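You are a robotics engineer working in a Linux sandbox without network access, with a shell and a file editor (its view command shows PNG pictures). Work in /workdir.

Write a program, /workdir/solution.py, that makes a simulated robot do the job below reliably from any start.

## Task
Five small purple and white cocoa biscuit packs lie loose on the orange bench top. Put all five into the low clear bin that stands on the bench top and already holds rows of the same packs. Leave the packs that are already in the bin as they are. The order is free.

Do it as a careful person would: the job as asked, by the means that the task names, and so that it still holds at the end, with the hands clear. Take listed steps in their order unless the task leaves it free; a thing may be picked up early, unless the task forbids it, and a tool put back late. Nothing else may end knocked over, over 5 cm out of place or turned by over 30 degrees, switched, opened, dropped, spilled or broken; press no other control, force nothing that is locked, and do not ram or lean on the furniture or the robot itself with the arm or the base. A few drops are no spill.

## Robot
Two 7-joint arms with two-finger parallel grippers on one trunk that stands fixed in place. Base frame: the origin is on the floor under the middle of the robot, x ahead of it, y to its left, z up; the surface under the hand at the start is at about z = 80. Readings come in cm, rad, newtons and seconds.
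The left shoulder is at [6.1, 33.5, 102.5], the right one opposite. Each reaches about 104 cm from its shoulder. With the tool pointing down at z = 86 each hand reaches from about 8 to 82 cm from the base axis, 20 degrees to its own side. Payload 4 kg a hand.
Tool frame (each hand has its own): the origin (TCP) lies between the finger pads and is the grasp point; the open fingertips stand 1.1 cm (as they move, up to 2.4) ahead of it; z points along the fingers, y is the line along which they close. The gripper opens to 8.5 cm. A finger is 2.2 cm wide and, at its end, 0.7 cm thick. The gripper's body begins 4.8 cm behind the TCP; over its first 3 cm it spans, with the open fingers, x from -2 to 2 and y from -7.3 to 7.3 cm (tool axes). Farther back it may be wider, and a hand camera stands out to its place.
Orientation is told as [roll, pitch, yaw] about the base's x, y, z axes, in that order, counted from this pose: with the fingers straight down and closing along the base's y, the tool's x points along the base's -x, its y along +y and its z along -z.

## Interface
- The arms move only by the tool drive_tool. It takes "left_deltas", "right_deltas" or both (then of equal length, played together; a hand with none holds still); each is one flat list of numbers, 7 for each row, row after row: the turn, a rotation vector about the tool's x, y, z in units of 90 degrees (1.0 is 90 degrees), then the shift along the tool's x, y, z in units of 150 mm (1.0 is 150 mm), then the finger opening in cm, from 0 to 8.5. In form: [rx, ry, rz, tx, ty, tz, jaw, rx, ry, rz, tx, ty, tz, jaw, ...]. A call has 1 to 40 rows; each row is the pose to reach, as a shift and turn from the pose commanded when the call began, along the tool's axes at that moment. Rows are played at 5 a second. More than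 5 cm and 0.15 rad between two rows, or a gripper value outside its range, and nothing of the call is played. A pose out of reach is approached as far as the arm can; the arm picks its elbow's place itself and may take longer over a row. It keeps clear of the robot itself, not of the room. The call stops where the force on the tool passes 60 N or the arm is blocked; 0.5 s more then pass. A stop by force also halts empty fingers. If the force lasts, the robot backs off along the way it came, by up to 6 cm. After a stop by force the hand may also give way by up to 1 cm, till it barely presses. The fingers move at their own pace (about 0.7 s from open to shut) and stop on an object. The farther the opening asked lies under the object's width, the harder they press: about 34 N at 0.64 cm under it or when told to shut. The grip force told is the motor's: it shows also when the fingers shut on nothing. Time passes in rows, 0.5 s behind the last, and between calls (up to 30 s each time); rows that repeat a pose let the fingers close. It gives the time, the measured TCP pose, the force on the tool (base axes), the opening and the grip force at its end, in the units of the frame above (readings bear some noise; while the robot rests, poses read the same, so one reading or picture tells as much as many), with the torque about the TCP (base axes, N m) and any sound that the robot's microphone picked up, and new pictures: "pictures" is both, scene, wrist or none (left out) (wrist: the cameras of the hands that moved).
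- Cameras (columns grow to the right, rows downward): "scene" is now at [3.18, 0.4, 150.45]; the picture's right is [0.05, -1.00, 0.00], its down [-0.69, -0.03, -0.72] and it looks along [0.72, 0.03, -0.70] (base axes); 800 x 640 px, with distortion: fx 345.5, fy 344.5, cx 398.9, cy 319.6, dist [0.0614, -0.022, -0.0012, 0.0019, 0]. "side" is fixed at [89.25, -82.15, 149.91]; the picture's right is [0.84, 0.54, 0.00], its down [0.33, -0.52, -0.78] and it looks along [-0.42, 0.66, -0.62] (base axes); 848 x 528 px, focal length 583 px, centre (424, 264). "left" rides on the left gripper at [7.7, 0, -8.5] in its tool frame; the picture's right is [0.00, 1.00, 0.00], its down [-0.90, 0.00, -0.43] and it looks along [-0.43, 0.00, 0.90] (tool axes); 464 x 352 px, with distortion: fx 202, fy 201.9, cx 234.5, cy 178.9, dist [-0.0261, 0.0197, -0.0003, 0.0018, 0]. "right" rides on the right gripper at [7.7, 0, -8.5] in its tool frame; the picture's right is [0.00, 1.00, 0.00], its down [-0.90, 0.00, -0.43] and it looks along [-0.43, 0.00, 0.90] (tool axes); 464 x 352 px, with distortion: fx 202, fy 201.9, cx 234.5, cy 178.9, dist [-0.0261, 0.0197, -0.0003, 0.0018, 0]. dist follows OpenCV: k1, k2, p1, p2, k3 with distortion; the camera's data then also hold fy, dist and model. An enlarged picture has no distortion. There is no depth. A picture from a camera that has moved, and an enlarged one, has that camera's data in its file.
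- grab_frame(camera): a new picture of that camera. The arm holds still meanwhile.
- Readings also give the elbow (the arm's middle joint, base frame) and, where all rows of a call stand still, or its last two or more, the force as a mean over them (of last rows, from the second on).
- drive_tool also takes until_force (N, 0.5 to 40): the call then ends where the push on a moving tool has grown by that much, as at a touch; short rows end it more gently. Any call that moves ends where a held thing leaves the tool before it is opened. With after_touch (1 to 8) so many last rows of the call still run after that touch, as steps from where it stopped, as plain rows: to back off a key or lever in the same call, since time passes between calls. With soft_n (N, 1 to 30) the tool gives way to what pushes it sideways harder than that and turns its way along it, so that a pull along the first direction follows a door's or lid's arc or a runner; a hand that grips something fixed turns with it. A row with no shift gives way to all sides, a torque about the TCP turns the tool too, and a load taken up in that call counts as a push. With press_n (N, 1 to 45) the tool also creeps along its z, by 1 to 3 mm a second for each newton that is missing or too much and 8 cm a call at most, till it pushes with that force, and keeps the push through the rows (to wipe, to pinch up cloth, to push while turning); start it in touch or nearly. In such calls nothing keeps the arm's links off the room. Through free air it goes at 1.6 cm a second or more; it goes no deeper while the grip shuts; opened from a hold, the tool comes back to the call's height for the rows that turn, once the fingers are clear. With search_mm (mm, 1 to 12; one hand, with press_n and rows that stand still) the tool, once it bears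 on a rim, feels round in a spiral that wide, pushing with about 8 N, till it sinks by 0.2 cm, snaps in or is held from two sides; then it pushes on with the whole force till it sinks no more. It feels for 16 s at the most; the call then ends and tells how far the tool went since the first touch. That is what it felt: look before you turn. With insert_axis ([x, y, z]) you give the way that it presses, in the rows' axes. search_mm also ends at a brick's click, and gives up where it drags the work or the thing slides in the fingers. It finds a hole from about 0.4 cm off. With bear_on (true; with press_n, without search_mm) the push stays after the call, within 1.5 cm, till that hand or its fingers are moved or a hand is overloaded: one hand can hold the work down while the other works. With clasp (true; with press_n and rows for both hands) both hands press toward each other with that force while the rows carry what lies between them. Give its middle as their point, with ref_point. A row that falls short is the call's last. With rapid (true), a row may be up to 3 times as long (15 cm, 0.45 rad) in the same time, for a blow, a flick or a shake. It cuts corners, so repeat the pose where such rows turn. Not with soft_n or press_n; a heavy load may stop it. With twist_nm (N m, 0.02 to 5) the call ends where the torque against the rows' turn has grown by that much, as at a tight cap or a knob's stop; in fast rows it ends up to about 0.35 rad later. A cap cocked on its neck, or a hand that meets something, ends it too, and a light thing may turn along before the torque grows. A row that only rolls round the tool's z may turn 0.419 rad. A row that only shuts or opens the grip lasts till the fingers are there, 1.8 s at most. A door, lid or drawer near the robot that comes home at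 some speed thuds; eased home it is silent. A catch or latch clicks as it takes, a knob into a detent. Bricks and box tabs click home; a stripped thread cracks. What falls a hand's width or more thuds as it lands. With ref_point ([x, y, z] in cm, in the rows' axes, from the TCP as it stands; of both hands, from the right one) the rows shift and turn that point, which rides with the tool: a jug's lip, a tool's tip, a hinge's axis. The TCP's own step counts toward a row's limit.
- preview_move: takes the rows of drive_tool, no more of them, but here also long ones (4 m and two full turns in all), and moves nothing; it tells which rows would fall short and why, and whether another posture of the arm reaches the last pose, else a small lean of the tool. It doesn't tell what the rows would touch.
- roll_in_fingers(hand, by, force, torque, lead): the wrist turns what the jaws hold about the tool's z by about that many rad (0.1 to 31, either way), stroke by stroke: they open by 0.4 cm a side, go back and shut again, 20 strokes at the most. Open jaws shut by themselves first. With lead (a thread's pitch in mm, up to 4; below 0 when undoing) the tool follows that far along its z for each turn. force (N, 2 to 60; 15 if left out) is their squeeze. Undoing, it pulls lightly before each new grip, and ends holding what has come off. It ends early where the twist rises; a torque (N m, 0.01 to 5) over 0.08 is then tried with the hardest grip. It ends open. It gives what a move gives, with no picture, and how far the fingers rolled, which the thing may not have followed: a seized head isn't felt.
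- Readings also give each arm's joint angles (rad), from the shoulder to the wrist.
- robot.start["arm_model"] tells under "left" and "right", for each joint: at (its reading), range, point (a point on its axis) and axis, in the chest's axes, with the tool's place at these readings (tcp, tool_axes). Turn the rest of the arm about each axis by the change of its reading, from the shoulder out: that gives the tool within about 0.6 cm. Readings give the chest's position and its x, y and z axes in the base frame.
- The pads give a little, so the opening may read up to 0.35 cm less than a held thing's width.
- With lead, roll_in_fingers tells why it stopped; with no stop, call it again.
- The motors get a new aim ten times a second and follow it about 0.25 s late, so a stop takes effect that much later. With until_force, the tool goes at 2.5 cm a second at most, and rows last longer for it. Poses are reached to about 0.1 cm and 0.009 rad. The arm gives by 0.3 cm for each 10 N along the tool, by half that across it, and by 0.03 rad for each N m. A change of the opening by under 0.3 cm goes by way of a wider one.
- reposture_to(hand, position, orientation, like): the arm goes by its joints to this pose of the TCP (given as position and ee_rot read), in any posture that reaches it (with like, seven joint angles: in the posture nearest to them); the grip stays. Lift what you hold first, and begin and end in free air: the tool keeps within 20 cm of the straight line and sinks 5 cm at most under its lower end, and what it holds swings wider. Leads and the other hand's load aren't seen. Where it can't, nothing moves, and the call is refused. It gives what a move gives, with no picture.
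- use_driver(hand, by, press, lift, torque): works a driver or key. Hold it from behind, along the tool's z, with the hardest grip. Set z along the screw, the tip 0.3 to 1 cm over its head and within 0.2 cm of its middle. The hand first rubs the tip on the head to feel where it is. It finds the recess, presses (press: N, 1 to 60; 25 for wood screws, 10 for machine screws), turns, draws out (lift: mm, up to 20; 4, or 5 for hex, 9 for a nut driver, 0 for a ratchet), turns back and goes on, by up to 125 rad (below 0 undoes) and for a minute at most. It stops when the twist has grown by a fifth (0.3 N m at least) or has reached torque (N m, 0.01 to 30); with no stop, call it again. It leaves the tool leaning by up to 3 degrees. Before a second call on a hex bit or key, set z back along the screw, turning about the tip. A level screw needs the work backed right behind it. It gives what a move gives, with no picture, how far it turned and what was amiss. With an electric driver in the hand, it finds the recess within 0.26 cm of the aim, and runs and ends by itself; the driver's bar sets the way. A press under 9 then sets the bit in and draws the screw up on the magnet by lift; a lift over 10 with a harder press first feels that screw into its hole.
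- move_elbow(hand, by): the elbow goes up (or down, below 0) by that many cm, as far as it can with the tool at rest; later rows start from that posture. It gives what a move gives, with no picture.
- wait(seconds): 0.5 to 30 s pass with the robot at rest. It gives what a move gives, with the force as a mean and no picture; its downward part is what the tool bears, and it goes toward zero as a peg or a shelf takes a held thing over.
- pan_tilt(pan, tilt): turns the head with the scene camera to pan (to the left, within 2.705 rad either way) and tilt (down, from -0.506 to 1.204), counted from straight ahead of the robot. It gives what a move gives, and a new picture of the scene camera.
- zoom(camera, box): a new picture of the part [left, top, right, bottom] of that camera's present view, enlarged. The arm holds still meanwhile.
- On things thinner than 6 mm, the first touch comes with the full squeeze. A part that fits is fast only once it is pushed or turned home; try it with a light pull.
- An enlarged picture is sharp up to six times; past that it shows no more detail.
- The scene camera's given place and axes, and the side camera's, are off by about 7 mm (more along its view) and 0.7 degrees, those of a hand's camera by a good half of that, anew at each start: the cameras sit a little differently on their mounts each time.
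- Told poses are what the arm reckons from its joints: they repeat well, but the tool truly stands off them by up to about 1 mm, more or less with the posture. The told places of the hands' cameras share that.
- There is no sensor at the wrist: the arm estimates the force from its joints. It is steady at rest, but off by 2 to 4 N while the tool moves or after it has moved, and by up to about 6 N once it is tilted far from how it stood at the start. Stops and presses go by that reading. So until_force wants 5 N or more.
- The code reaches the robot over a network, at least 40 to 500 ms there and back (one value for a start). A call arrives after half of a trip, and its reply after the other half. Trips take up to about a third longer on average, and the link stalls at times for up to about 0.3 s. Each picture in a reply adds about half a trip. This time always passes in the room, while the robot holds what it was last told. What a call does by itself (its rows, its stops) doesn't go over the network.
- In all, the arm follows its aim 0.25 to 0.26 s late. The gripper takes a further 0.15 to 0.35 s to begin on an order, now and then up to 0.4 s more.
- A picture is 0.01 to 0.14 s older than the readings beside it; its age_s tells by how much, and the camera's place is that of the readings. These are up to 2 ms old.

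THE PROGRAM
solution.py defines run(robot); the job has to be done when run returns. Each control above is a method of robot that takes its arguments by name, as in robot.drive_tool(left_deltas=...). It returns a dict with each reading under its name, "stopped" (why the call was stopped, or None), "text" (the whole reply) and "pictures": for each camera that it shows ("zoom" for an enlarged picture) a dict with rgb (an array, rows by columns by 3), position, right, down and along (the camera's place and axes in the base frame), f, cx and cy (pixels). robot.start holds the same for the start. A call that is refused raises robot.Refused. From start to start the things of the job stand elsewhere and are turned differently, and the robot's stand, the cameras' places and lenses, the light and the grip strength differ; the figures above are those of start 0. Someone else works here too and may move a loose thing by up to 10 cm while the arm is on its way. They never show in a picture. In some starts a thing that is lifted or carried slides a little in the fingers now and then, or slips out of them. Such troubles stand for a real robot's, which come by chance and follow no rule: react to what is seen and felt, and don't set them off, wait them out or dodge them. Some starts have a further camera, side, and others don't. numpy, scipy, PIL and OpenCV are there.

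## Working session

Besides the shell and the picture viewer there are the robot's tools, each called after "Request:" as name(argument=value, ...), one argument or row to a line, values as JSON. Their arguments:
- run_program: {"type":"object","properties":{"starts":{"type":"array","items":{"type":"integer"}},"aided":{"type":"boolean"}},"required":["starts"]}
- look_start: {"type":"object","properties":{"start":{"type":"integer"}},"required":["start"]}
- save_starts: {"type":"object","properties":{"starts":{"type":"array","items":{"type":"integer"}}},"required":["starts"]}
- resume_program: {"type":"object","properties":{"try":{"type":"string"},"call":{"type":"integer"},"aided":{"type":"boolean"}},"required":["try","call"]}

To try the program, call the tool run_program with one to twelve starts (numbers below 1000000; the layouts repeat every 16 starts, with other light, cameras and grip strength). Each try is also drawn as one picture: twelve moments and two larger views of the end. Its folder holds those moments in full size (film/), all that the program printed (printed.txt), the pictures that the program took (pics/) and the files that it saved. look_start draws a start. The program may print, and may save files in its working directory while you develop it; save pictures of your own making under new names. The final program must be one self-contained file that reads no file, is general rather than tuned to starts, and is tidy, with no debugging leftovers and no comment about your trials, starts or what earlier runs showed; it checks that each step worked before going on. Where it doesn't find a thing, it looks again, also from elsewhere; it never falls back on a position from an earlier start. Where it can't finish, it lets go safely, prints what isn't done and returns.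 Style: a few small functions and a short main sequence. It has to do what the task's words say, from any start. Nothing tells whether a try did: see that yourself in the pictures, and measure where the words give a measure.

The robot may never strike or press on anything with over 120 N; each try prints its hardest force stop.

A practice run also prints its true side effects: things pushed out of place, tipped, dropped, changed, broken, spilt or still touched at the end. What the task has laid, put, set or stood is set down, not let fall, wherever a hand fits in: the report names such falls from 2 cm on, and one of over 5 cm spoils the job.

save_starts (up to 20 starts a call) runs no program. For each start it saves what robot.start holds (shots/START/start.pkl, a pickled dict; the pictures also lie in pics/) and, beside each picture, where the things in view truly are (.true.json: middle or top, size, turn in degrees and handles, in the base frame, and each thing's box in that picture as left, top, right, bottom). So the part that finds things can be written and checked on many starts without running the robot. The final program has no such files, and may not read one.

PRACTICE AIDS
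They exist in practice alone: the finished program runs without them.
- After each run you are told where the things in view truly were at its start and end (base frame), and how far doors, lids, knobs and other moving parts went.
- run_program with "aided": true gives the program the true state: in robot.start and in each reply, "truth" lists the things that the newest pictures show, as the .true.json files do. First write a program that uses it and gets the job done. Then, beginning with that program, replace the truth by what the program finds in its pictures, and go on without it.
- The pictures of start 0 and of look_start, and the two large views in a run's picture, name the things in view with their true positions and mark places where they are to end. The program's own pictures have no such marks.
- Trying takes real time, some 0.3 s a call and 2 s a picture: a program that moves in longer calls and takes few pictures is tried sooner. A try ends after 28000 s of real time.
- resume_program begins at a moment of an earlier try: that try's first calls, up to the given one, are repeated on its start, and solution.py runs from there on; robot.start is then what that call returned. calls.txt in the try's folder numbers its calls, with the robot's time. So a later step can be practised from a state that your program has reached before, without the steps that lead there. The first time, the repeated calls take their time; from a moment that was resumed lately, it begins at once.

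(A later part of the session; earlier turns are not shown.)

```bash
cd /workdir && cat sol.py
```

```text
"""Put the five loose cocoa biscuit packs into the free end of the clear bin.

Lengths are in cm and angles in degrees. A thing on the bench is (x, y, turn of its long axis); the
bin's axis points to its free end. A tool pose is (x, y, z, heading, lean, roll): the hand camera
sits on the side of the heading, and the lean swings the fingers toward it.
"""
from collections import namedtuple
from contextlib import suppress

import cv2
import numpy as np
from scipy import ndimage
from scipy.spatial.transform import Rotation

PACK_COUNT = 5
BENCH = 80.0
PACK = np.array([3.8, 2.9, 1.05])       # half sizes
BIN = np.array([19.35, 12.0])           # half sizes, to the middle of the walls
RIM, LOW_RIM, WALL = 11.5, 8.5, 0.3
STOCK_ALONG = [-8.0, -5.0, -2.0, 1.0, 3.5]      # side profile of the packs already in the bin
STOCK_HEIGHT = [5.8, 5.0, 3.2, 2.6, 2.0]
SLOTS = np.array([(7.9, -7.0), (7.9, 0.0), (7.9, 7.0), (14.7, -3.4), (14.7, 3.4)])

SHOULDER = np.array([6.1, 33.5, 102.5])
UPPER_ARM, FOREARM, WRIST_TO_TCP, REACH = 42.1, 31.4, 31.0, 72.3
OPEN, TIGHTEST = 8.5, 1.8
ACROSS, END_TO_END = (7.4, 3.0), (8.2, 4.0)     # opening and grip; the packs are soft bags
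HELD_N = 0.45
TRAVEL_Z = BENCH + RIM + 5.5
TOUCH_N = 10.0

Grasp = namedtuple("Grasp", "cost pose opening grip")


class Setback(Exception):
    """A step did not work out; the job goes on from a fresh look."""


# ---------------------------------------------------------------- geometry

def grid(*axes):
    return np.stack(np.meshgrid(*axes, indexing="ij"), -1).reshape(-1, len(axes)).astype(float)


def line(*corners, step=1.0):
    corners = np.array(corners, float)
    return np.vstack([np.linspace(a, b, int(np.linalg.norm(b - a) / step) + 2)
                      for a, b in zip(corners, corners[1:])])


def wrap(angle, middle=0, turn=360):
    return (angle - middle + turn / 2) % turn + middle - turn / 2


def distance(a, b):
    return np.hypot(a[0] - b[0], a[1] - b[1])


def turned(x, y, angle):
    c, s = np.cos(np.radians(angle)), np.sin(np.radians(angle))
    return c * x - s * y, s * x + c * y


def from_thing(things, points):
    """Base-frame places of points given as (along, across, height) on one thing or on many."""
    x, y, turn = np.moveaxis(np.asarray(things, float)[..., None, :3], -1, 0)
    along, across, height = np.asarray(points, float).T
    dx, dy = turned(along, across, turn)
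    return np.stack(np.broadcast_arrays(x + dx, y + dy, BENCH + height), -1)


def to_thing(thing, points):
    """The inverse of from_thing, as three arrays."""
    return *turned(points[..., 0] - thing[0], points[..., 1] - thing[1], -thing[2]), points[..., 2] - BENCH


def beyond(half_sizes, along, across):
    """How far a point lies outside a rectangle (below zero: inside)."""
    return np.maximum(abs(along) - half_sizes[0], abs(across) - half_sizes[1])


def tool_axes(poses):
    return Rotation.from_euler("ZYX", poses[..., 3:] * [1, -1, 1] + [0, 0, 180], degrees=True).as_matrix()


def from_tool(poses, points):
    return poses[..., None, :3] + np.asarray(points, float) @ np.swapaxes(tool_axes(poses), -1, -2)


def fingertip(jaw):
    """How far the fingertips stand ahead of the TCP."""
    return np.interp(jaw, [0, 3.8, 5.8, 7.2, 8.5], [2.4, 2.3, 2.0, 1.6, 1.1])


def mirrored(points):
    return np.vstack([np.asarray(points) * signs for signs in grid([1, -1], [1, -1], [1])])


def pad_corners(jaw):
    return mirrored(grid([1.05], [jaw / 2, jaw / 2 + 0.7], [fingertip(jaw)]))


def hand_outline(jaw):
    """Tool-frame points on the fingers, their links, the camera and the back of the hand."""
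    y, z = jaw / 2, fingertip(jaw)
    finger = line((1.1, y + 1.3, z - 0.6), (1.9, y + 1.3, z - 3.9), (1.4, y + 3.15, z - 4.6),
                  (1.4, 6.8, -7.7), (1.4, 6.8, -9.2), (2.9, 2.9, -10.3), (3.2, 3.2, -20), step=2)
    camera = line((6.5, 1.3, -9.4), (8.8, 1.3, -8.4), (9.8, 1.3, -10.7), step=2)
    back = line((-3.1, 1.8, -8.4), (-5.4, 1.8, -8.4), (-5.4, 1.8, -14), (-4.6, 1.8, -20), step=1.5)
    ends = np.vstack([camera, back])
    return np.unique(np.vstack([pad_corners(jaw), mirrored(finger), ends, ends * [1, -1, 1]]), axis=0)


def bulge(along, across):
    """Half the thickness of the pillow-shaped pack."""
    return PACK[2] * np.clip(1 - (along / 3.3) ** 4, 0, 1) * np.clip(1 - (across / PACK[1]) ** 4, 0, 1)


def pack_skin(side):
    """A 7 x 5 net of points on a lying pack's top (side 1) or underside (side -1)."""
    along, across = (grid(np.linspace(-1, 1, 7), np.linspace(-1, 1, 5)) * PACK[:2]).T
    return np.stack([along, across, PACK[2] + side * bulge(along, across)], -1)


# ---------------------------------------------------------------- seeing

def camera_axes(view):
    return np.array([view["right"], view["down"], view["along"]])


def project(view, points):
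    rays = (points - view["position"]) @ camera_axes(view).T
    x, y = (np.clip(rays[..., i] / np.maximum(rays[..., 2], 1e-3), -2, 2) for i in (0, 1))
    k1, k2, p1, p2, k3 = view.get("dist", np.zeros(5))
    r = np.minimum(x * x + y * y, 3.0)
    gain = 1 + r * (k1 + r * (k2 + r * k3)) + 2 * (p1 * y + p2 * x)
    return np.stack([view["cx"] + view["f"] * (x * gain + p2 * r),
                     view["cy"] + view.get("fy", view["f"]) * (y * gain + p1 * r)], -1)


def sample(view, image, points):
    pixels = project(view, points)
    return ndimage.map_coordinates(image, [pixels[..., 1], pixels[..., 0]], order=1)


def blur(image, sigma):
    return cv2.GaussianBlur(image.astype(np.float32), (0, 0), sigma)


def maximise(score, start, steps, count):
    trials = start + grid(*[np.arange(-count, count + 1) * step for step in steps])
    values = score(trials)
    return trials[values.argmax()], values.max()


def colours(view):
    """Maps of what is pale (not the bench's orange) and of what is purple."""
    r, g, b = cv2.split(blur(view["rgb"], 0.6))
    pale = np.clip(b / (r + 5) / 0.8, 0, 1)
    return pale, np.clip(3 * (r + 3 * b - 4 * g) / (r + g + b + 30), -0.3, 1) * pale ** 2


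def clutter(view):
    """Map of what is neither the orange bench top nor a glint on it."""
    r, g, b = cv2.split(blur(view["rgb"], 1.0))
    orange = (r - b > 0.15 * r) & (g - b > 0.12 * (r - b)) & (g - b < 0.65 * (r - b))
    return (~orange & (r < 240)).astype(np.float32)


def camera_offset(view, pose, jaw):
    """How far a hand camera sits from its told place (tool axes), by where it sees the finger pads."""
    y, z = jaw / 2, fingertip(jaw)
    pad = line((0.95, y + 0.6, z - 0.05), (0.95, y, z - 0.05), (-1.1, y, z), (-1.1, y, z - 3.5), step=0.15)
    pads = from_tool(pose, [pad, pad * [1, -1, 1]])
    tangent = np.gradient(project(view, pads), axis=1)
    outward = tangent[..., ::-1] * [[[-1, 1]], [[1, -1]]] / np.linalg.norm(tangent, axis=-1, keepdims=True)

    def contrast(shifts):
        points = pads - (shifts @ camera_axes(view))[:, None, None]
        return sum(sample(view, slopes[1 - i], points) * outward[..., i] for i in (0, 1)).mean((1, 2))

    shift = np.zeros(3)
    for step, count, sigma in ((0.12, 8, 1.5), (0.03, 4, 0.7)):
        slopes = np.gradient(blur(np.clip(view["rgb"].max(-1), 60, 150), sigma))
        shift, _ = maximise(contrast, shift, (step, step, 2 * step), count)
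    return shift @ camera_axes(view) @ tool_axes(pose)


def find_packs(view, middle, reach):
    """Packs within reach of a place: pale rectangles with two purple ends on a darker ground."""
    span, cell = np.linspace(-reach, reach, 201, retstep=True)
    spots = grid(middle[0] + span, middle[1] + span, [BENCH + PACK[2]]).reshape(len(span), len(span), 3)
    pale, purple = (sample(view, image, spots) for image in colours(view))
    x, y = np.meshgrid(*[span[abs(span) < 6.01]] * 2, indexing="ij")

    def mean(image, mask):
        return cv2.filter2D(image, -1, np.float32(mask / mask.sum()))

    def likeness(turn):
        along, across = turned(x, y, -turn)
        out = beyond(PACK, along, across)
        face = mean(purple, (out < 0) & (abs(along) < 2.6))
        ends = [np.maximum(mean(purple, (out < 0) & (side * along > 2.9)) - face, 0.003) for side in (1, -1)]
        outline = mean(pale, (out < 0) & (out > -1)) - 0.8 * mean(pale, (out > 0) & (out < 0.8))
        return outline * (ends[0] * ends[1]) ** 0.2

    turns = np.arange(0, 180, 4)
    scores = np.array([likeness(turn) for turn in turns])
    best = scores.max(0)
    peaks = np.argwhere((best == ndimage.maximum_filter(best, int(7 / cell))) & (best > 0.3))
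    return [np.array([*spots[i, j, :2], turns[scores[:, i, j].argmax()], best[i, j]]) for i, j in peaks]


def shows_pack(view, middle):
    """Whether a pack covers the bench round a place."""
    share = (sample(view, colours(view)[0], middle + grid(range(-2, 3), range(-2, 3), [1])) > 0.7).mean()
    print("shows", round(share, 2))  # DEV
    return share > 0.4


def bin_scorer(view, near):
    """score(poses, slack): how well the bin's edges lie on thin pale lines and its rows end where they should."""
    corners = BIN * [(-1, 1), (1, 1), (1, -1), (-1, -1), (-1, 1)]
    edges = np.vstack([line(*[(*c, RIM) for c in corners[:4]], step=1.5),
                       line(*[(*c, LOW_RIM) for c in corners[3:]], step=1.5),
                       line(*[(*c, WALL) for c in corners], step=1.5),
                       *[line((*c, WALL), (*c, RIM), step=1.5) for c in corners[:4]]])
    last_row, floor = (grid([STOCK_ALONG[-1] + shift], range(-10, 11, 2), [1.5]) for shift in (-0.7, 0.7))
    pale = colours(view)[0]
    per_cm = view["f"] / np.linalg.norm(view["position"] - [near[0], near[1], BENCH + RIM])
    ridges = np.minimum(ndimage.white_tophat(pale, int(0.7 * per_cm) + 4) / 0.3, 1)
    ridges -= ndimage.uniform_filter(ridges, int(6 * per_cm) | 1)

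    def score(poses, slack):
        on_edges, on_row, on_floor = (sample(view, blur(image, slack * per_cm), from_thing(poses, points)).mean(-1)
                                      for image, points in ((ridges, edges), (pale, last_row), (pale, floor)))
        return on_edges + 0.1 * (on_row - on_floor)

    return score


def fit_bin(view, pose):
    """The bin's pose and its score, searched within a few cm of a guess."""
    score = bin_scorer(view, pose)
    for slack, steps, count in ((0.4, (0.6, 0.6, 0.8), 5), (0.2, (0.2, 0.2, 0.5), 4), (0.12, (0.07, 0.07, 0.2), 3)):
        pose, value = maximise(lambda poses: score(poses, slack), pose, steps, count)
    print("bin", pose.round(2), round(value, 3))  # DEV
    return pose, value


def guess_bin(view):
    """Rough pose of the bin: its block of packs gives the place, its edges the turn."""
    spots = grid(np.arange(20, 105, 0.5), np.arange(-75, 75, 0.5), [BENCH + 4]).reshape(170, -1, 3)
    maps = colours(view)
    pale, purple = (np.maximum(sample(view, image, spots), 0) for image in maps)
    block = ndimage.uniform_filter(pale, 40) - ndimage.uniform_filter(pale, 72)
    block *= ndimage.uniform_filter(purple, 40) * ndimage.uniform_filter(pale * (1 - purple), 40)
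    x, y, _ = spots.reshape(-1, 3)[block.argmax()]
    poses = grid(x + np.arange(-5, 6), y + np.arange(-5, 6), np.arange(-180, 180, 3))
    poses[:, :2] = from_thing(poses, [(8, 0, 0)])[:, 0, :2]
    stock = grid(np.arange(-17, 0, 4), [-9, -3.9, 3.9, 9], [4])
    values = bin_scorer(view, (x, y))(poses, 0.4)
    values += sample(view, 0.2 * (maps[0] + maps[1]), from_thing(poses, stock)).mean(-1)
    return poses[values.argmax()]


def head_zoom(robot, view, middle, reach):
    """An enlarged head picture of the bench round a place."""
    pixels = project(view, grid(middle[0] + np.array([-reach, reach]), middle[1] + np.array([-reach, reach]),
                                [BENCH, BENCH + RIM]))
    size = np.array(view["rgb"].shape[1::-1])
    box = np.r_[np.clip(pixels.min(0), 0, size - 50), np.clip(pixels.max(0), 50, size)]
    return robot.zoom(camera="scene", box=[int(v) for v in box])["pictures"]["zoom"]


def gap_to_bin(bin_pose, place):
    return beyond(BIN, *to_thing(bin_pose, np.asarray(place))[:2])


def loose_only(packs, bin_pose):
    """The packs outside the bin, each once."""
    loose = []
    for pack in packs:
        if gap_to_bin(bin_pose, pack) > 1.5 and all(np.linalg.norm(pack[:2] - p[:2]) > 4 for p in loose):
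            loose.append(pack)
    return loose


# ---------------------------------------------------------------- planning

def above(poses, z=TRAVEL_Z):
    return np.where(np.arange(6) == 2, z, poses)


def clearance(bin_pose, poses, outline):
    """Least distance of tool-frame points from the bin's walls and from the packs it came with."""
    along, across, height = to_thing(bin_pose, from_tool(poses, outline))
    out = beyond(BIN, along, across)
    own_side = np.sign(gap_to_bin(bin_pose, poses))[..., None]
    walls = np.maximum(own_side * out - WALL / 2, height - RIM)
    stock = np.maximum(np.maximum(out, along - STOCK_ALONG[-1]), height - np.interp(along, STOCK_ALONG, STOCK_HEIGHT))
    return np.minimum(walls, stock).min(-1)


def crowding(room):
    return np.where(room < 0.4, np.inf, 10 * np.maximum(1.4 - room, 0) ** 2)


def cheapest(hand, poses, cost, jaw, bin_pose):
    """Index and whole cost of the best pose that the hand can come straight down to."""
    outline = hand_outline(jaw)
    cost = cost + hand.strain(poses)
    few = np.argsort(cost + crowding(clearance(bin_pose, poses, outline)))[:150]
    ways = [hand.within_reach(poses[few] + [0, 0, rise, 0, 0, 0]) for rise in np.arange(0, 13, 1.5)]
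    cost = cost[few] + crowding(np.min([clearance(bin_pose, way, outline) for way in ways], 0))
    return few[cost.argmin()], cost.min()


def plan_grasp(hand, pack, bin_pose, view=None):
    """The best Grasp: across the pack if there is room, else end to end."""
    free_end = from_thing(bin_pose, [(11, 0, 0)])[0]
    lean_at_bin = np.clip(1.2 * (np.linalg.norm((free_end - hand.shoulder)[:2]) - 64), 0, 30)
    flip, skew, lean, roll, shift = grid([0, 180], np.arange(-30, 31, 10), np.arange(-30, 46, 5),
                                         [-5, 0, 5], np.arange(-2, 3)).T
    awkward = ((skew / 10) ** 2 + 0.8 * abs(roll) + 1.5 * shift ** 2 + abs(lean - lean_at_bin) / 15
               + np.maximum(lean - 30, 0) / 2)
    plans = []
    for turn, (jaw, grip), cost in ((0, ACROSS, awkward), (90, END_TO_END, awkward + 6)):
        poses = np.c_[np.zeros((len(lean), 3)), hand.wrap(pack[2] + turn + flip + skew), lean, roll]
        poses[:, :2] = pack[:2] + np.stack(turned(shift, 0, poses[:, 3]), -1) - 1.3 * tool_axes(poses)[:, :2, 2]
        poses[:, 2] = BENCH + 0.15 - from_tool(poses, pad_corners(grip))[..., 2].min(-1)
        if view is not None:
            under_fingers = mirrored(grid([0.3, 1.0], jaw / 2 + np.array([0.3, 0.8, 1.3]), [1.0]))
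            cost = cost + 15 * sample(view, clutter(view), from_tool(poses, under_fingers)).mean(-1)
        best, cost = cheapest(hand, poses, cost, jaw, bin_pose)
        plans.append(Grasp(cost, poses[best], jaw, grip))
< truncated lines 338-343 >
...l(along.shape, WALL)
    for x, y, turn, middle in stowed:
        height = np.maximum(height, (middle + PACK[2]) * bulge(*turned(along - x, across - y, -turn)) / PACK[2])
    return height


def plan_release(hand, pack, grasp, bin_pose, stowed):
    """Tool pose that lays the held pack lowest and tidiest, and where in the bin it then lies."""
    load = (from_thing(pack, pack_skin(-1)) - grasp.pose[:3]) @ tool_axes(grasp.pose)
    slot, du, dv, heading, tip, roll = grid(range(len(SLOTS)), [-0.8, 0, 1], [-1, 0, 1], np.arange(0, 360, 15),
                                            np.arange(-30, 31, 10), [-14, 0, 14]).T
    lean = np.clip(grasp.pose[4] + tip, -30, 50)
    poses = np.c_[np.zeros((len(tip), 3)), hand.wrap(bin_pose[2] + heading), lean, roll]
    places = np.c_[SLOTS[slot.astype(int)] + np.c_[du, dv], np.full(len(tip), 1.0)]
    poses[:, :3] = from_thing(bin_pose, places) - tool_axes(poses) @ load.mean(0)
    keep = np.isfinite(hand.strain(poses)) & (clearance(bin_pose, poses, load[[0, 4, -5, -1]]) > 0.55)
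    if not keep.any():
        raise Setback("the bin's free end is out of reach")
    poses, awkward = poses[keep], (0.7 * np.hypot(du, dv) + (tip / 25) ** 2 + abs(roll) / 30)[keep]

    u, v, height = to_thing(bin_pose, from_tool(poses, np.vstack([load, pad_corners(grasp.grip)])))
    rise = (support(stowed, u, v) - height).max(-1) + 0.3
    poses[:, 2] += rise
    u, v, height = (a[:, :len(load)] for a in (u, v, height + rise[:, None]))
    turn = np.arctan2(v[:, -5] - v[:, 0], u[:, -5] - u[:, 0])
    under = support(stowed, u, v)
    lying = np.c_[u.mean(-1), v.mean(-1), np.degrees(turn), (under - pack_skin(-1)[:, 2]).max(-1) + PACK[2]]

    cost = awkward + abs(np.sin(2 * turn)) + 2 * height.mean(-1) + 15 * under.mean(-1)
    best, cost = cheapest(hand, poses, cost, grasp.opening - 1, bin_pose)
    if not np.isfinite(cost):
        raise Setback("the hand finds no room in the bin")
    return poses[best], lying[best]


# ---------------------------------------------------------------- moving

class Hand:
    def __init__(self, robot, name):
        self.robot, self.name = robot, name
        self.side = 1 if name == "left" else -1
        self.shoulder = SHOULDER * [1, self.side, 1]
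        self.read(robot.start)
        self.goal = self.pose
        self.failed = []        # poses that did not work out
        self.jaw = min(robot.start[name + "_width"], OPEN)
        self.offset = np.zeros(3)
        self.offset = camera_offset(self.look(), self.pose, self.jaw)
        print("offset", name, self.offset.round(3).tolist())  # DEV

    def wrap(self, heading):
        """The heading as a number in the one full turn that the wrist can cover."""
        return wrap(heading, -25 * self.side)

    def read(self, reply):
        roll, pitch, yaw = np.degrees(reply[self.name + "_ee_rot"])
        wound = -self.side * np.degrees(reply[self.name + "_joint angles"][6])
        self.pose = np.array([*reply[self.name + "_position"], wrap(yaw + 180, wound), pitch, -roll])
        self.squeeze = reply[self.name + "_finger_force"]

    def look(self):
        view = self.robot.grab_frame(camera=self.name)["pictures"][self.name]
        return dict(view, position=view["position"] + tool_axes(self.pose) @ self.offset)

    def wrist(self, poses):
        """The wrist's place, counted from the shoulder."""
        return poses[..., :3] - WRIST_TO_TCP * tool_axes(poses)[..., 2] - self.shoulder

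    def strain(self, poses):
        """Cost of these poses for the arm, with its elbow up; infinite where it can't take them."""
        fingers = tool_axes(poses)[..., 2]
        x, y, height = self.wrist(poses).T
        span, bearing = np.hypot(x, y), np.degrees(np.arctan2(y, x))
        length = np.hypot(span, height)
        at_wrist = np.arccos(np.clip((length ** 2 + FOREARM ** 2 - UPPER_ARM ** 2) / (2 * length * FOREARM), -1, 1))
        outward, _ = turned(fingers[:, 0], fingers[:, 1], -bearing)
        bend = np.degrees(np.arctan2(height, span) - at_wrist - np.arctan2(fingers[:, 2], outward))
        twist = abs(poses[:, 3] - bearing)
        fine = (length < REACH) & (span > 20) & (bend > 12) & (bend < 105) & (twist < 150)
        failures = sum((abs(poses - pose) < [3, 3, np.inf, 25, 15, 15]).all(-1) for pose in self.failed)
        return np.where(fine, (twist / 110) ** 4 + 4 * failures, np.inf)

    def within_reach(self, poses):
        """The poses, with the tool leant about the TCP as far as it takes to reach them."""
        poses = poses.copy()
        for _ in range(6):
            wrist = self.wrist(poses)
            tilt = np.degrees(np.maximum(np.linalg.norm(wrist, axis=-1) - REACH, 0) / WRIST_TO_TCP)
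            bearing = np.degrees(np.arctan2(wrist[:, 1], wrist[:, 0]))
            poses[:, 4:] += np.stack(turned(tilt, 0, bearing - poses[:, 3]), -1)
        return poses

    def path(self, start, goal, step):
        """Poses one row apart on the straight way from start to goal."""
        way = self.within_reach(np.linspace(start, goal, 1000))
        change = abs(np.diff(way, axis=0))
        rows = np.cumsum(np.maximum(np.linalg.norm(change[:, :3], axis=1) / step, change[:, 3:].sum(1) / 7.5))
        return way[1 + np.searchsorted(rows, np.linspace(0, rows[-1], int(rows[-1]) + 2)[1:])]

    def drive(self, deltas, **options):
        rows = np.c_[deltas, np.full(len(deltas), self.jaw)]
        try:
            reply = self.robot.drive_tool(**{self.name + "_deltas": rows.ravel().tolist()}, **options)
        except self.robot.Refused as refusal:
            raise Setback(f"a move was refused ({refusal})") from refusal
        self.read(reply)
        print(f"  {reply['clock']:.1f}", self.name, self.pose.round(1).tolist(), reply[self.name + "_width"], self.squeeze, reply[self.name + "_wrist_force"], reply["stopped"])  # DEV
        return reply["stopped"]

    def move(self, *goals, step=3.5, **options):
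        """Drive through the poses; raises Setback unless the tool arrives."""
        path = np.vstack([self.path(a, b, step) for a, b in zip([self.goal, *goals], goals)])
        for rows in np.array_split(path, len(path) // 40 + 1):
            axes = tool_axes(self.pose)
            turns = Rotation.from_matrix(axes.T @ tool_axes(rows)).as_rotvec() / (np.pi / 2)
            stopped = self.drive(np.c_[turns, (rows[:, :3] - self.pose[:3]) @ axes / 15], **options)
            miss = abs(self.pose - rows[-1])
            if miss[:3].max() > 0.8 or miss[3:].max() > 4:
                self.goal = self.pose
                self.failed.append(goals[-1])
                raise Setback(f"the {self.name} hand did not arrive ({stopped or 'out of reach'})")
        self.goal = goals[-1]

    def set_jaw(self, jaw):
        self.jaw = jaw
        self.drive(np.zeros((1, 6)))

    def holds(self):
        """Whether the fingers feel a pack; a slack grip is tightened step by step."""
        for jaw in (self.jaw, self.jaw - 0.6, TIGHTEST):
            if self.squeeze < HELD_N:
                self.set_jaw(max(jaw, TIGHTEST))
        return self.squeeze >= HELD_N

    def feel_to(self, pose):
        """Go slowly, and stop at a touch."""
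        self.move(pose, step=0.5, until_force=TOUCH_N)

    def approach(self, pose, bin_pose):
        """Come straight down to just above a pose, by feel if the bin is near."""
        self.move(above(pose))
        if clearance(bin_pose, pose, hand_outline(self.jaw)) < 2.5:
            self.feel_to(above(pose, pose[2] + 4))
        else:
            self.move(above(pose, pose[2] + 4), step=2.5)

    def rise(self):
        if self.goal[2] < TRAVEL_Z:
            self.move(above(self.goal), step=2.5)

    def look_down(self, place):
        """A picture from high above a place."""
        self.rise()
        self.move(np.array([place[0] - 9, place[1] + 5 * self.side, 112, 0, 25, 0]))
        return self.look()

    def park(self):
        """Go where the head sees past the arm."""
        rest = np.array([30, 55 * self.side, 110, 0, 0, 0], float)
        if abs(self.pose - rest).max() > 2:
            self.rise()
            self.move(rest)


# ---------------------------------------------------------------- the job

class Job:
    def __init__(self, robot):
        self.robot = robot
        self.hands = [Hand(robot, "left"), Hand(robot, "right")]
        self.head = robot.pan_tilt(pan=0.0, tilt=0.85)["pictures"]["scene"]
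        self.bin = self.bin_by_head = None
        self.loose = []
        self.stowed = []        # (along, across, turn, height) in the bin

    def clear_way(self, hand):
        for other in self.hands:
            if other is not hand:
                other.park()

    def bin_is_in_place(self):
        if self.bin is None:
            return False
        pose, score = fit_bin(head_zoom(self.robot, self.head, self.bin, 25), self.bin_by_head)
        return score > 0.1 and abs(pose - self.bin_by_head).max() < 1.2

    def locate_bin(self, hand):
        """Find the bin with the head, then measure it from above with the more exact hand camera."""
        guess = guess_bin(head_zoom(self.robot, self.head, (65, 0), 40))
        rough, _ = fit_bin(head_zoom(self.robot, self.head, guess, 25), guess)
        exact, score = fit_bin(hand.look_down(rough), rough)
        if score < 0.1:
            raise Setback("the bin is not found")
        self.bin, self.bin_by_head = exact, rough

    def survey(self):
        """Find the bin and the loose packs; where the head misses packs, the hands look for them."""
        self.clear_way(None)
        packs = [pack for y in (45, 0, -45)
                 for pack in find_packs(head_zoom(self.robot, self.head, (65, y), 35), (65, y), 38)]
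        if not self.bin_is_in_place():
            self.locate_bin(self.hands[0])
        self.loose = loose_only(packs, self.bin)
        for hand in self.hands:
            for place in ((65, 40 * hand.side), (70, 10 * hand.side)):
                if not self.loose and len(self.stowed) < PACK_COUNT:
                    self.clear_way(hand)
                    self.loose = loose_only(find_packs(hand.look_down(place), place, 35), self.bin)
        print("loose", np.round(self.loose, 2).tolist())  # DEV

    def choose(self):
        """The next pack and its hand. The hand farther from the bin goes first, as it has less choice there."""
        options = []
        for index, pack in enumerate(self.loose):
            costs = [plan_grasp(hand, pack, self.bin).cost - 0.5 * hand.side * pack[1] for hand in self.hands]
            hand = self.hands[int(np.argmin(costs))]
            turn = hand.side * from_thing(self.bin, [(11, 0, 0)])[0, 1] > 0
            options.append((min(costs) + 0.5 * hand.side * pack[1] + 100 * turn, index, hand))
        cost, index, hand = min(options)
        if not np.isfinite(cost):
            raise Setback("no hand can get at the remaining packs")
        return hand, self.loose.pop(index)

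    def nearest_pack(self, view, expected, reach):
        seen = loose_only(find_packs(view, expected, reach), self.bin)
        print("seen", np.round(seen, 2).tolist())  # DEV
        if not seen:
            raise Setback("the pack is no longer there")
        return min(seen, key=lambda pack: distance(pack, expected))

    def confirm(self, hand, pack):
        seen = self.nearest_pack(hand.look(), pack, 10)
        if distance(seen, pack) > 1 or abs(wrap(seen[2] - pack[2], turn=180)) > 15:
            raise Setback("the pack has moved")

    def aim(self, hand, pack):
        """Hover over a pack till the hand camera has it right below; gives the pack and its Grasp."""
        grasp = plan_grasp(hand, pack, self.bin)
        for _ in range(4):
            hand.jaw = grasp.opening
            hand.move(above(grasp.pose))
            view = hand.look()
            expected, pack = pack, self.nearest_pack(view, pack, 15)
            grasp = plan_grasp(hand, pack, self.bin, view)
            print("grasp", round(grasp.cost, 1), grasp.pose.round(1).tolist(), grasp.opening)  # DEV
            if not np.isfinite(grasp.cost):
                raise Setback("no room to grip the pack")
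            if distance(pack, expected) < 3:
                return pack, grasp
        raise Setback("the pack does not lie still")

    def pick(self, hand, pack, grasp):
        hand.jaw = grasp.opening
        hand.approach(grasp.pose, self.bin)
        self.confirm(hand, pack)
        hand.feel_to(grasp.pose)
        self.confirm(hand, pack)
        hand.set_jaw(grasp.grip)
        hand.holds()
        hand.rise()
        hand.look()  # DEV
        if not hand.holds():
            raise Setback("the pack did not come along")

    def place(self, hand, pack, grasp):
        release, lying = plan_release(hand, pack, grasp, self.bin, self.stowed)
        hand.move(above(release), step=3)
        if not self.bin_is_in_place():
            self.locate_bin(hand)
            release, lying = plan_release(hand, pack, grasp, self.bin, self.stowed)
        print("release", release.round(1).tolist(), "lying", lying.round(1), from_thing(self.bin, [lying[[0, 1, 3]]]).round(1))  # DEV
        hand.look()  # DEV
        if not hand.holds():
            raise Setback("the pack was lost on the way")
        hand.approach(release, self.bin)
        hand.feel_to(release)
        hand.look()  # DEV
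        if not hand.holds():
            print("the pack was lost over its place")  # DEV
        hand.set_jaw(grasp.opening - 1)
        hand.rise()
        if not shows_pack(hand.look(), from_thing(self.bin, [lying[[0, 1, 3]]])[0]):
            raise Setback("the pack is not seen where it was laid")
        self.stowed.append(lying)

    def put_back(self, hand, grasp):
        """Set the held pack down where it lay, or else right below the hand."""
        with suppress(Setback):
            hand.rise()
            hand.approach(grasp.pose, self.bin)
        with suppress(Setback):
            hand.feel_to(above(hand.goal, grasp.pose[2] + 0.3))
        hand.set_jaw(grasp.opening)

    def transfer(self, hand, pack):
        """Take one pack from the bench and lay it in the bin."""
        self.clear_way(hand)
        pack, grasp = self.aim(hand, pack)
        try:
            self.pick(hand, pack, grasp)
            self.place(hand, pack, grasp)
        finally:
            if hand.jaw <= grasp.grip and hand.holds():
                self.put_back(hand, grasp)


def run(robot):
    robot = Spy(robot)  # DEV
    job = Job(robot)
    for _ in range(4 * PACK_COUNT):
        try:
            if not job.loose:
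                job.survey()
            if not job.loose:
                break
            job.transfer(*job.choose())
        except (Setback, robot.Refused) as trouble:
            print("Looking again:", trouble)
            job.loose = []
    for hand in job.hands:
        with suppress(Setback):
            hand.park()
    print(f"{len(job.stowed)} of {PACK_COUNT} packs were laid in the bin.")
```

```bash
cd /workdir && ls dev runs && cat dev/mk.sh dev/spy.py dev/views.py dev/lg.py dev/t_bin.py
```

```text
dev:
base.py
binshape.py
fake.py
g.py
lg.py
mk.sh
mont.py
ov.py
see.py
sol_v0.py
sol_v1.py
spy.py
stock.py
t_all.py
t_bin.py
t_det.py
t_mount.py
t_pack.py
t_plan.py
t_rand.py
t_slide.py
views.py

runs:
002_start0
003_start0
005_start0
005_start2
006_start0
007_start0
008_start1
008_start10
008_start15
008_start2
008_start3
008_start4
008_start6
008_start9
009_start1
009_start10
009_start2
009_start3
009_start6
009_start9
010_start11
010_start12
010_start13
010_start14
010_start15
010_start4
010_start5
010_start7
010_start8
#!/bin/sh
cd /workdir
if [ "$1" = final ]; then grep -v '# DEV' sol.py > solution.py; else cat sol.py dev/spy.py > solution.py; fi
python3 -c "import solution"


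class Spy:
    def __init__(s, robot):
        import pickle
        s.r = robot; s.start = robot.start; s.Refused = robot.Refused; s.f = open('log.pkl', 'wb'); s.n = 0
        pickle.dump(('start', {}, dict(robot.start)), s.f)
    def __getattr__(s, k):
        import pickle
        def call(**kw):
            r = getattr(s.r, k)(**kw); s.n += 1
            if k != 'drive_tool': print('  #%d' % s.n, k, kw)
            pickle.dump((k, kw, r), s.f); s.f.flush()
            return r
        return call
import sys,re,glob; sys.path[:0]=['/workdir','/workdir/dev']
import numpy as np, cv2, sol
from sol import *
from lg import load; from mont import mont
def views(run):
    """(call number, kind, view, tool pose, reply) of every picture in a run"""
    L=load(run); txt=open(f'/workdir/runs/{run}/printed.txt').read()
    off={n:np.array(eval(o)) for n,o in re.findall(r'offset (\w+) (\[.*\])',txt)}
    for i,(k,kw,r) in enumerate(L):
        if 'left_ee_rot' in r: last=r
        if k=='zoom': yield i,'zoom',r['pictures']['zoom'],None,r
        elif k=='grab_frame' and kw['camera'] in off:
            n=kw['camera']; h=Hand.__new__(Hand); h.name=n; h.side=1 if n=='left' else -1; h.read(last); v=r['pictures'][n]
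            yield i,n,dict(v,position=v['position']+tool_axes(h.pose)@off[n]),h.pose,r
def truebin(run):
    b=[t for t in load(run)[0][2]['truth'] if t['name']=='biscuit bin'][0]; return np.array([*b['centre'][:2],b['yaw']+90])
def drawbin(im,v,b,col):
    c=BIN*[(-1,1),(1,1),(1,-1),(-1,-1),(-1,1)]
    for z in (WALL,RIM):
        for p in project(v,from_thing(b,line(*[(*q,z) for q in c],step=1.5))): cv2.circle(im,(int(p[0]),int(p[1])),1,col,-1)
    return im
def bgr(v): return v['rgb'][...,::-1].copy()
import pickle
def load(run):
    f=open(f'/workdir/runs/{run}/log.pkl','rb'); L=[]
    while 1:
        try: L.append(pickle.load(f))
        except EOFError: return L
import sys,io,contextlib,time; sys.path.insert(0,'/workdir/dev')
from views import *
np.set_printoptions(linewidth=200,suppress=True)
def q(f,*a):
    with contextlib.redirect_stdout(io.StringIO()): return f(*a)
for run in sys.argv[1:]:
    run=run.split('/')[-1]; b=truebin(run); V=list(views(run)); L=load(run)
    i,k,v,p,r=[x for x in V if x[3] is not None and abs(x[3][2]-112)<1 and x[0]>5][0]
    sc=bin_scorer(v,b); o=[]
    for a in np.arange(-4.2,4.3,.3):
        g=grid([a],np.arange(-.6,.61,.1),np.arange(-1,1.1,.2)); P=np.c_[from_thing(b,g*[1,1,0])[:,:2],b[2]+g[:,2]]; o.append(sc(P,.4).max())
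    print(run,np.round(np.array(o)*100).astype(int))
    print('  hand',[(q(fit_bin,v,b+np.random.uniform(-2,2,3))[0]-b).round(1).tolist() for _ in range(4)], round(q(fit_bin,v,b)[1],2))
    Z=[x for x in V if x[1]=='zoom' and L[x[0]][1]['box'][2]-L[x[0]][1]['box'][0]<320]
    t=time.time(); print('  head',[((f-b).round(1).tolist(),round(float(s),2)) for f,s in (q(fit_bin,x[2],b) for x in Z)], round((time.time()-t)/len(Z),2))
```

```bash
cd /workdir && sed -n 332,348p sol.py; grep -c . runs/010*/printed.txt; grep -H "Looking\|laid" runs/009*/printed.txt runs/010*/printed.txt | grep -v start13 | cut -c1-200; ls runs/010_start13 shots | head -60
```

```text
        if view is not None:
            under_fingers = mirrored(grid([0.3, 1.0], jaw / 2 + np.array([0.3, 0.8, 1.3]), [1.0]))
            cost = cost + 15 * sample(view, clutter(view), from_tool(poses, under_fingers)).mean(-1)
        best, cost = cheapest(hand, poses, cost, jaw, bin_pose)
        plans.append(Grasp(cost, poses[best], jaw, grip))
    return min(plans, key=lambda plan: plan.cost)


def support(stowed, along, across):
    """Height of the bin's floor, or of the packs laid on it (their thin edges give way)."""
    height = np.full(along.shape, WALL)
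    for x, y, turn, middle in stowed:
        height = np.maximum(height, (middle + PACK[2]) * bulge(*turned(along - x, across - y, -turn)) / PACK[2])
    return height


def plan_release(hand, pack, grasp, bin_pose, stowed):
runs/010_start11/printed.txt:163
runs/010_start12/printed.txt:166
runs/010_start13/printed.txt:693
runs/010_start14/printed.txt:162
runs/010_start15/printed.txt:162
runs/010_start4/printed.txt:179
runs/010_start5/printed.txt:163
runs/010_start7/printed.txt:161
runs/010_start8/printed.txt:164
runs/009_start1/printed.txt:5 of 5 packs were laid in the bin.
runs/009_start10/printed.txt:Looking again: the pack has moved
runs/009_start10/printed.txt:5 of 5 packs were laid in the bin.
runs/009_start2/printed.txt:Looking again: the pack has moved
runs/009_start2/printed.txt:5 of 5 packs were laid in the bin.
runs/009_start3/printed.txt:5 of 5 packs were laid in the bin.
runs/009_start6/printed.txt:5 of 5 packs were laid in the bin.
runs/009_start9/printed.txt:5 of 5 packs were laid in the bin.
runs/010_start11/printed.txt:5 of 5 packs were laid in the bin.
runs/010_start12/printed.txt:5 of 5 packs were laid in the bin.
runs/010_start14/printed.txt:5 of 5 packs were laid in the bin.
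runs/010_start15/printed.txt:5 of 5 packs were laid in the bin.
runs/010_start4/printed.txt:Looking again: the pack has moved
runs/010_start4/printed.txt:5 of 5 packs were laid in the bin.
runs/010_start5/printed.txt:5 of 5 packs were laid in the bin.
runs/010_start7/printed.txt:5 of 5 packs were laid in the bin.
runs/010_start8/printed.txt:5 of 5 packs were laid in the bin.
runs/010_start13:
calls.txt
film
film.png
log.pkl
pics
printed.txt
solution.py

shots:
0
1
10
11
12
13
14
15
16
17
18
19
2
20
21
22
23
24
25
26
27
28
29
3
30
31
34
35
4
41
5
50
6
7
8
9
```

```bash
cd /workdir && head -60 runs/010_start13/printed.txt | cut -c1-220; cat dev/t_slide.py dev/t_pack.py
```

```text
  #1 grab_frame {'camera': 'left'}
offset left [-0.045, -0.03, 0.444]
  #2 grab_frame {'camera': 'right'}
offset right [-0.072, -0.211, 0.43]
  #3 pan_tilt {'pan': 0.0, 'tilt': 0.85}
  8.1 left [29.9, 55.1, 110.0, 0.2, 0.0, -0.2] 8.51 0.1 [0.4, 0.9, -2.1] None
  13.7 right [30.0, -55.1, 110.0, -0.1, 0.1, -0.1] 8.51 0.0 [-0.3, 2.0, -0.4] None
  #6 zoom {'camera': 'scene', 'box': [0, 203, 368, 451]}
  #7 zoom {'camera': 'scene', 'box': [196, 205, 602, 449]}
  #8 zoom {'camera': 'scene', 'box': [429, 203, 800, 451]}
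  #9 zoom {'camera': 'scene', 'box': [152, 196, 646, 476]}
  #10 zoom {'camera': 'scene', 'box': [107, 168, 338, 296]}
bin [  97.36   47.63 -180.5 ] 0.095
  22.4 left [88.4, 52.3, 112.0, -0.3, 40.5, 4.4] 8.51 0.0 [-0.9, 0.8, -1.5] None
  #12 grab_frame {'camera': 'left'}
bin [ 100.23   47.23 -179.2 ] 0.117
loose [[52.84, 37.78, 84.0, 0.52], [65.38, 34.74, 0.0, 0.63], [74.5, 24.86, 0.0, 0.61], [47.14, -29.64, 128.0, 0.7], [74.88, -36.48, 160.0, 0.45]]
  28.1 left [30.0, 55.0, 109.8, -0.2, 0.6, 0.3] 8.51 0.2 [1.3, -0.1, -1.5] None
  32.1 right [74.2, -36.0, 96.9, -19.9, 29.7, 0.2] 7.42 0.1 [-0.1, 0.5, 0.0] None
  #15 grab_frame {'camera': 'right'}
seen [[74.43, -35.88, 156.0, 0.72]]
grasp 0.0 [73.8, -35.6, 82.7, -24.0, 30.0, 0.0] 7.4
  34.2 right [73.9, -35.7, 97.1, -23.8, 30.4, 0.1] 7.42 0.2 [-0.3, 0.1, 1.3] None
  36.0 right [73.7, -35.6, 86.6, -24.2, 29.9, -0.2] 7.42 0.1 [-1.2, 0.3, 0.5] None
  #18 grab_frame {'camera': 'right'}
seen [[74.53, -35.88, 156.0, 0.68]]
  39.7 right [73.8, -35.6, 82.6, -23.7, 29.8, -0.2] 7.42 0.1 [-0.4, 0.3, 1.4] None
  #20 grab_frame {'camera': 'right'}
seen [[74.53, -35.88, 156.0, 0.69]]
  42.5 right [73.9, -35.6, 82.8, -23.8, 29.9, -0.2] 2.84 1.3 [-0.9, 0.5, 2.1] None
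  44.6 right [73.8, -35.7, 96.9, -23.8, 29.9, -0.1] 2.84 1.1 [1.0, -0.8, -0.3] None
  #23 grab_frame {'camera': 'right'}
  46.2 right [73.8, -35.6, 96.9, -23.9, 30.2, 0.1] 2.84 0.9 [0.5, -0.9, -0.3] None
  47.9 right [73.8, -35.6, 86.8, -24.4, 30.3, 0.1] 2.84 1.1 [0.1, 0.4, 0.1] None
  50.4 right [73.8, -35.6, 82.9, -23.8, 29.8, -0.1] 2.84 1.4 [-0.2, -0.2, 1.5] None
  51.9 right [73.8, -35.6, 82.9, -24.0, 29.6, 0.2] 7.39 0.1 [-1.0, 0.1, 0.7] None
Looking again: the bin's free end is out of reach
  53.9 right [73.8, -35.6, 97.0, -23.8, 30.1, -0.1] 7.39 0.1 [-0.7, -0.3, -1.6] None
  57.6 right [30.0, -54.8, 110.1, -0.3, 0.4, -0.1] 7.39 0.1 [-0.1, -1.3, 0.8] None
  #30 zoom {'camera': 'scene', 'box': [0, 203, 368, 451]}
  #31 zoom {'camera': 'scene', 'box': [196, 205, 602, 449]}
  #32 zoom {'camera': 'scene', 'box': [429, 203, 800, 451]}
  #33 zoom {'camera': 'scene', 'box': [114, 165, 339, 290]}
bin [  97.36   47.63 -180.5 ] 0.092
  #34 zoom {'camera': 'scene', 'box': [152, 196, 646, 476]}
  #35 zoom {'camera': 'scene', 'box': [109, 168, 339, 296]}
bin [  97.36   47.67 -180.5 ] 0.094
  66.9 left [88.4, 53.0, 111.5, 0.5, 40.1, 4.0] 8.51 0.0 [-1.1, 2.1, -0.7] None
  #37 grab_frame {'camera': 'left'}
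bin [ 100.23   47.34 -179.9 ] 0.129
loose [[52.84, 37.78, 84.0, 0.53], [65.38, 34.74, 0.0, 0.64], [74.5, 24.86, 0.0, 0.61], [47.14, -29.64, 128.0, 0.7], [74.5, -36.86, 152.0, 0.39]]
  73.9 left [30.1, 54.9, 110.0, 0.0, 0.3, -0.0] 8.51 0.1 [0.3, -1.5, -3.7] None
  77.8 right [73.9, -36.5, 96.6, -27.7, 29.4, -0.3] 7.39 0.0 [-0.7, 0.5, -0.3] None
  #40 grab_frame {'camera': 'right'}
seen [[74.5, -35.96, 156.0, 0.59]]
grasp 0.0 [73.9, -35.7, 82.7, -24.0, 30.0, 0.0] 7.4
  80.0 right [73.9, -35.7, 97.0, -24.2, 30.3, 0.1] 7.39 0.1 [-0.9, 0.0, 0.2] None
  81.8 right [73.9, -35.7, 86.7, -24.1, 29.9, -0.0] 7.39 0.1 [-0.9, 1.1, -0.1] None
  #43 grab_frame {'camera': 'right'}
seen [[74.6, -35.86, 156.0, 0.6]]
import sys; sys.path.insert(0,'/workdir/dev')
from views import *
for run in sys.argv[1:]:
    run=run.split('/')[-1]; L=load(run); o=[]
    for i,k,v,p,r in views(run):
        if p is None or i<3: continue
        w=[x[2] for x in L[:i] if 'left_width' in x[2]][-1][k+'_width']
        if w<5:
            c=np.array([t['centre'] for t in r['truth'] if 'corners' in t] or [[0,0,0]]); d=(c-p[:3])@tool_axes(p); o.append((i,d[np.linalg.norm(d,axis=1).argmin()].round(1).tolist()))
    print(run,' '.join(f'{i}:{a},{c}' for i,(a,b,c) in o))
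import sys,pickle,glob,os,json,time; sys.path.insert(0,'dev')
from see import *; from mont import mont
DOWN=np.diag([-1.,1,-1])
def truth(n):
    seen={}
    for f in glob.glob(f'shots/{n}/pics/*.true.json'):
        for t in json.load(open(f))['things']: seen[(t['name'],tuple(t['centre']))]=t
    b=[t for t in seen.values() if t['name']=='biscuit bin'][0]
    return np.array([*b['centre'][:2],b['yaw']+90]),np.array([[*t['centre'][:2],t['yaw']+90] for t in seen.values() if t['name'].startswith('cocoa') and t['centre'][2]<81.2])
if __name__=='__main__':
  ims=[]
  for n in (2,4,10,22,28,9):
    s=pickle.load(open(f'shots/{n}/start.pkl','rb'))
    v=s['pictures']['left']; pa,pu=colours(v); ims+=[v['rgb'][...,::-1],np.uint8(pa*255),np.uint8(pu*255)]
  cv2.imwrite('v/a.png',mont([i[80:300] for i in ims],3))
```

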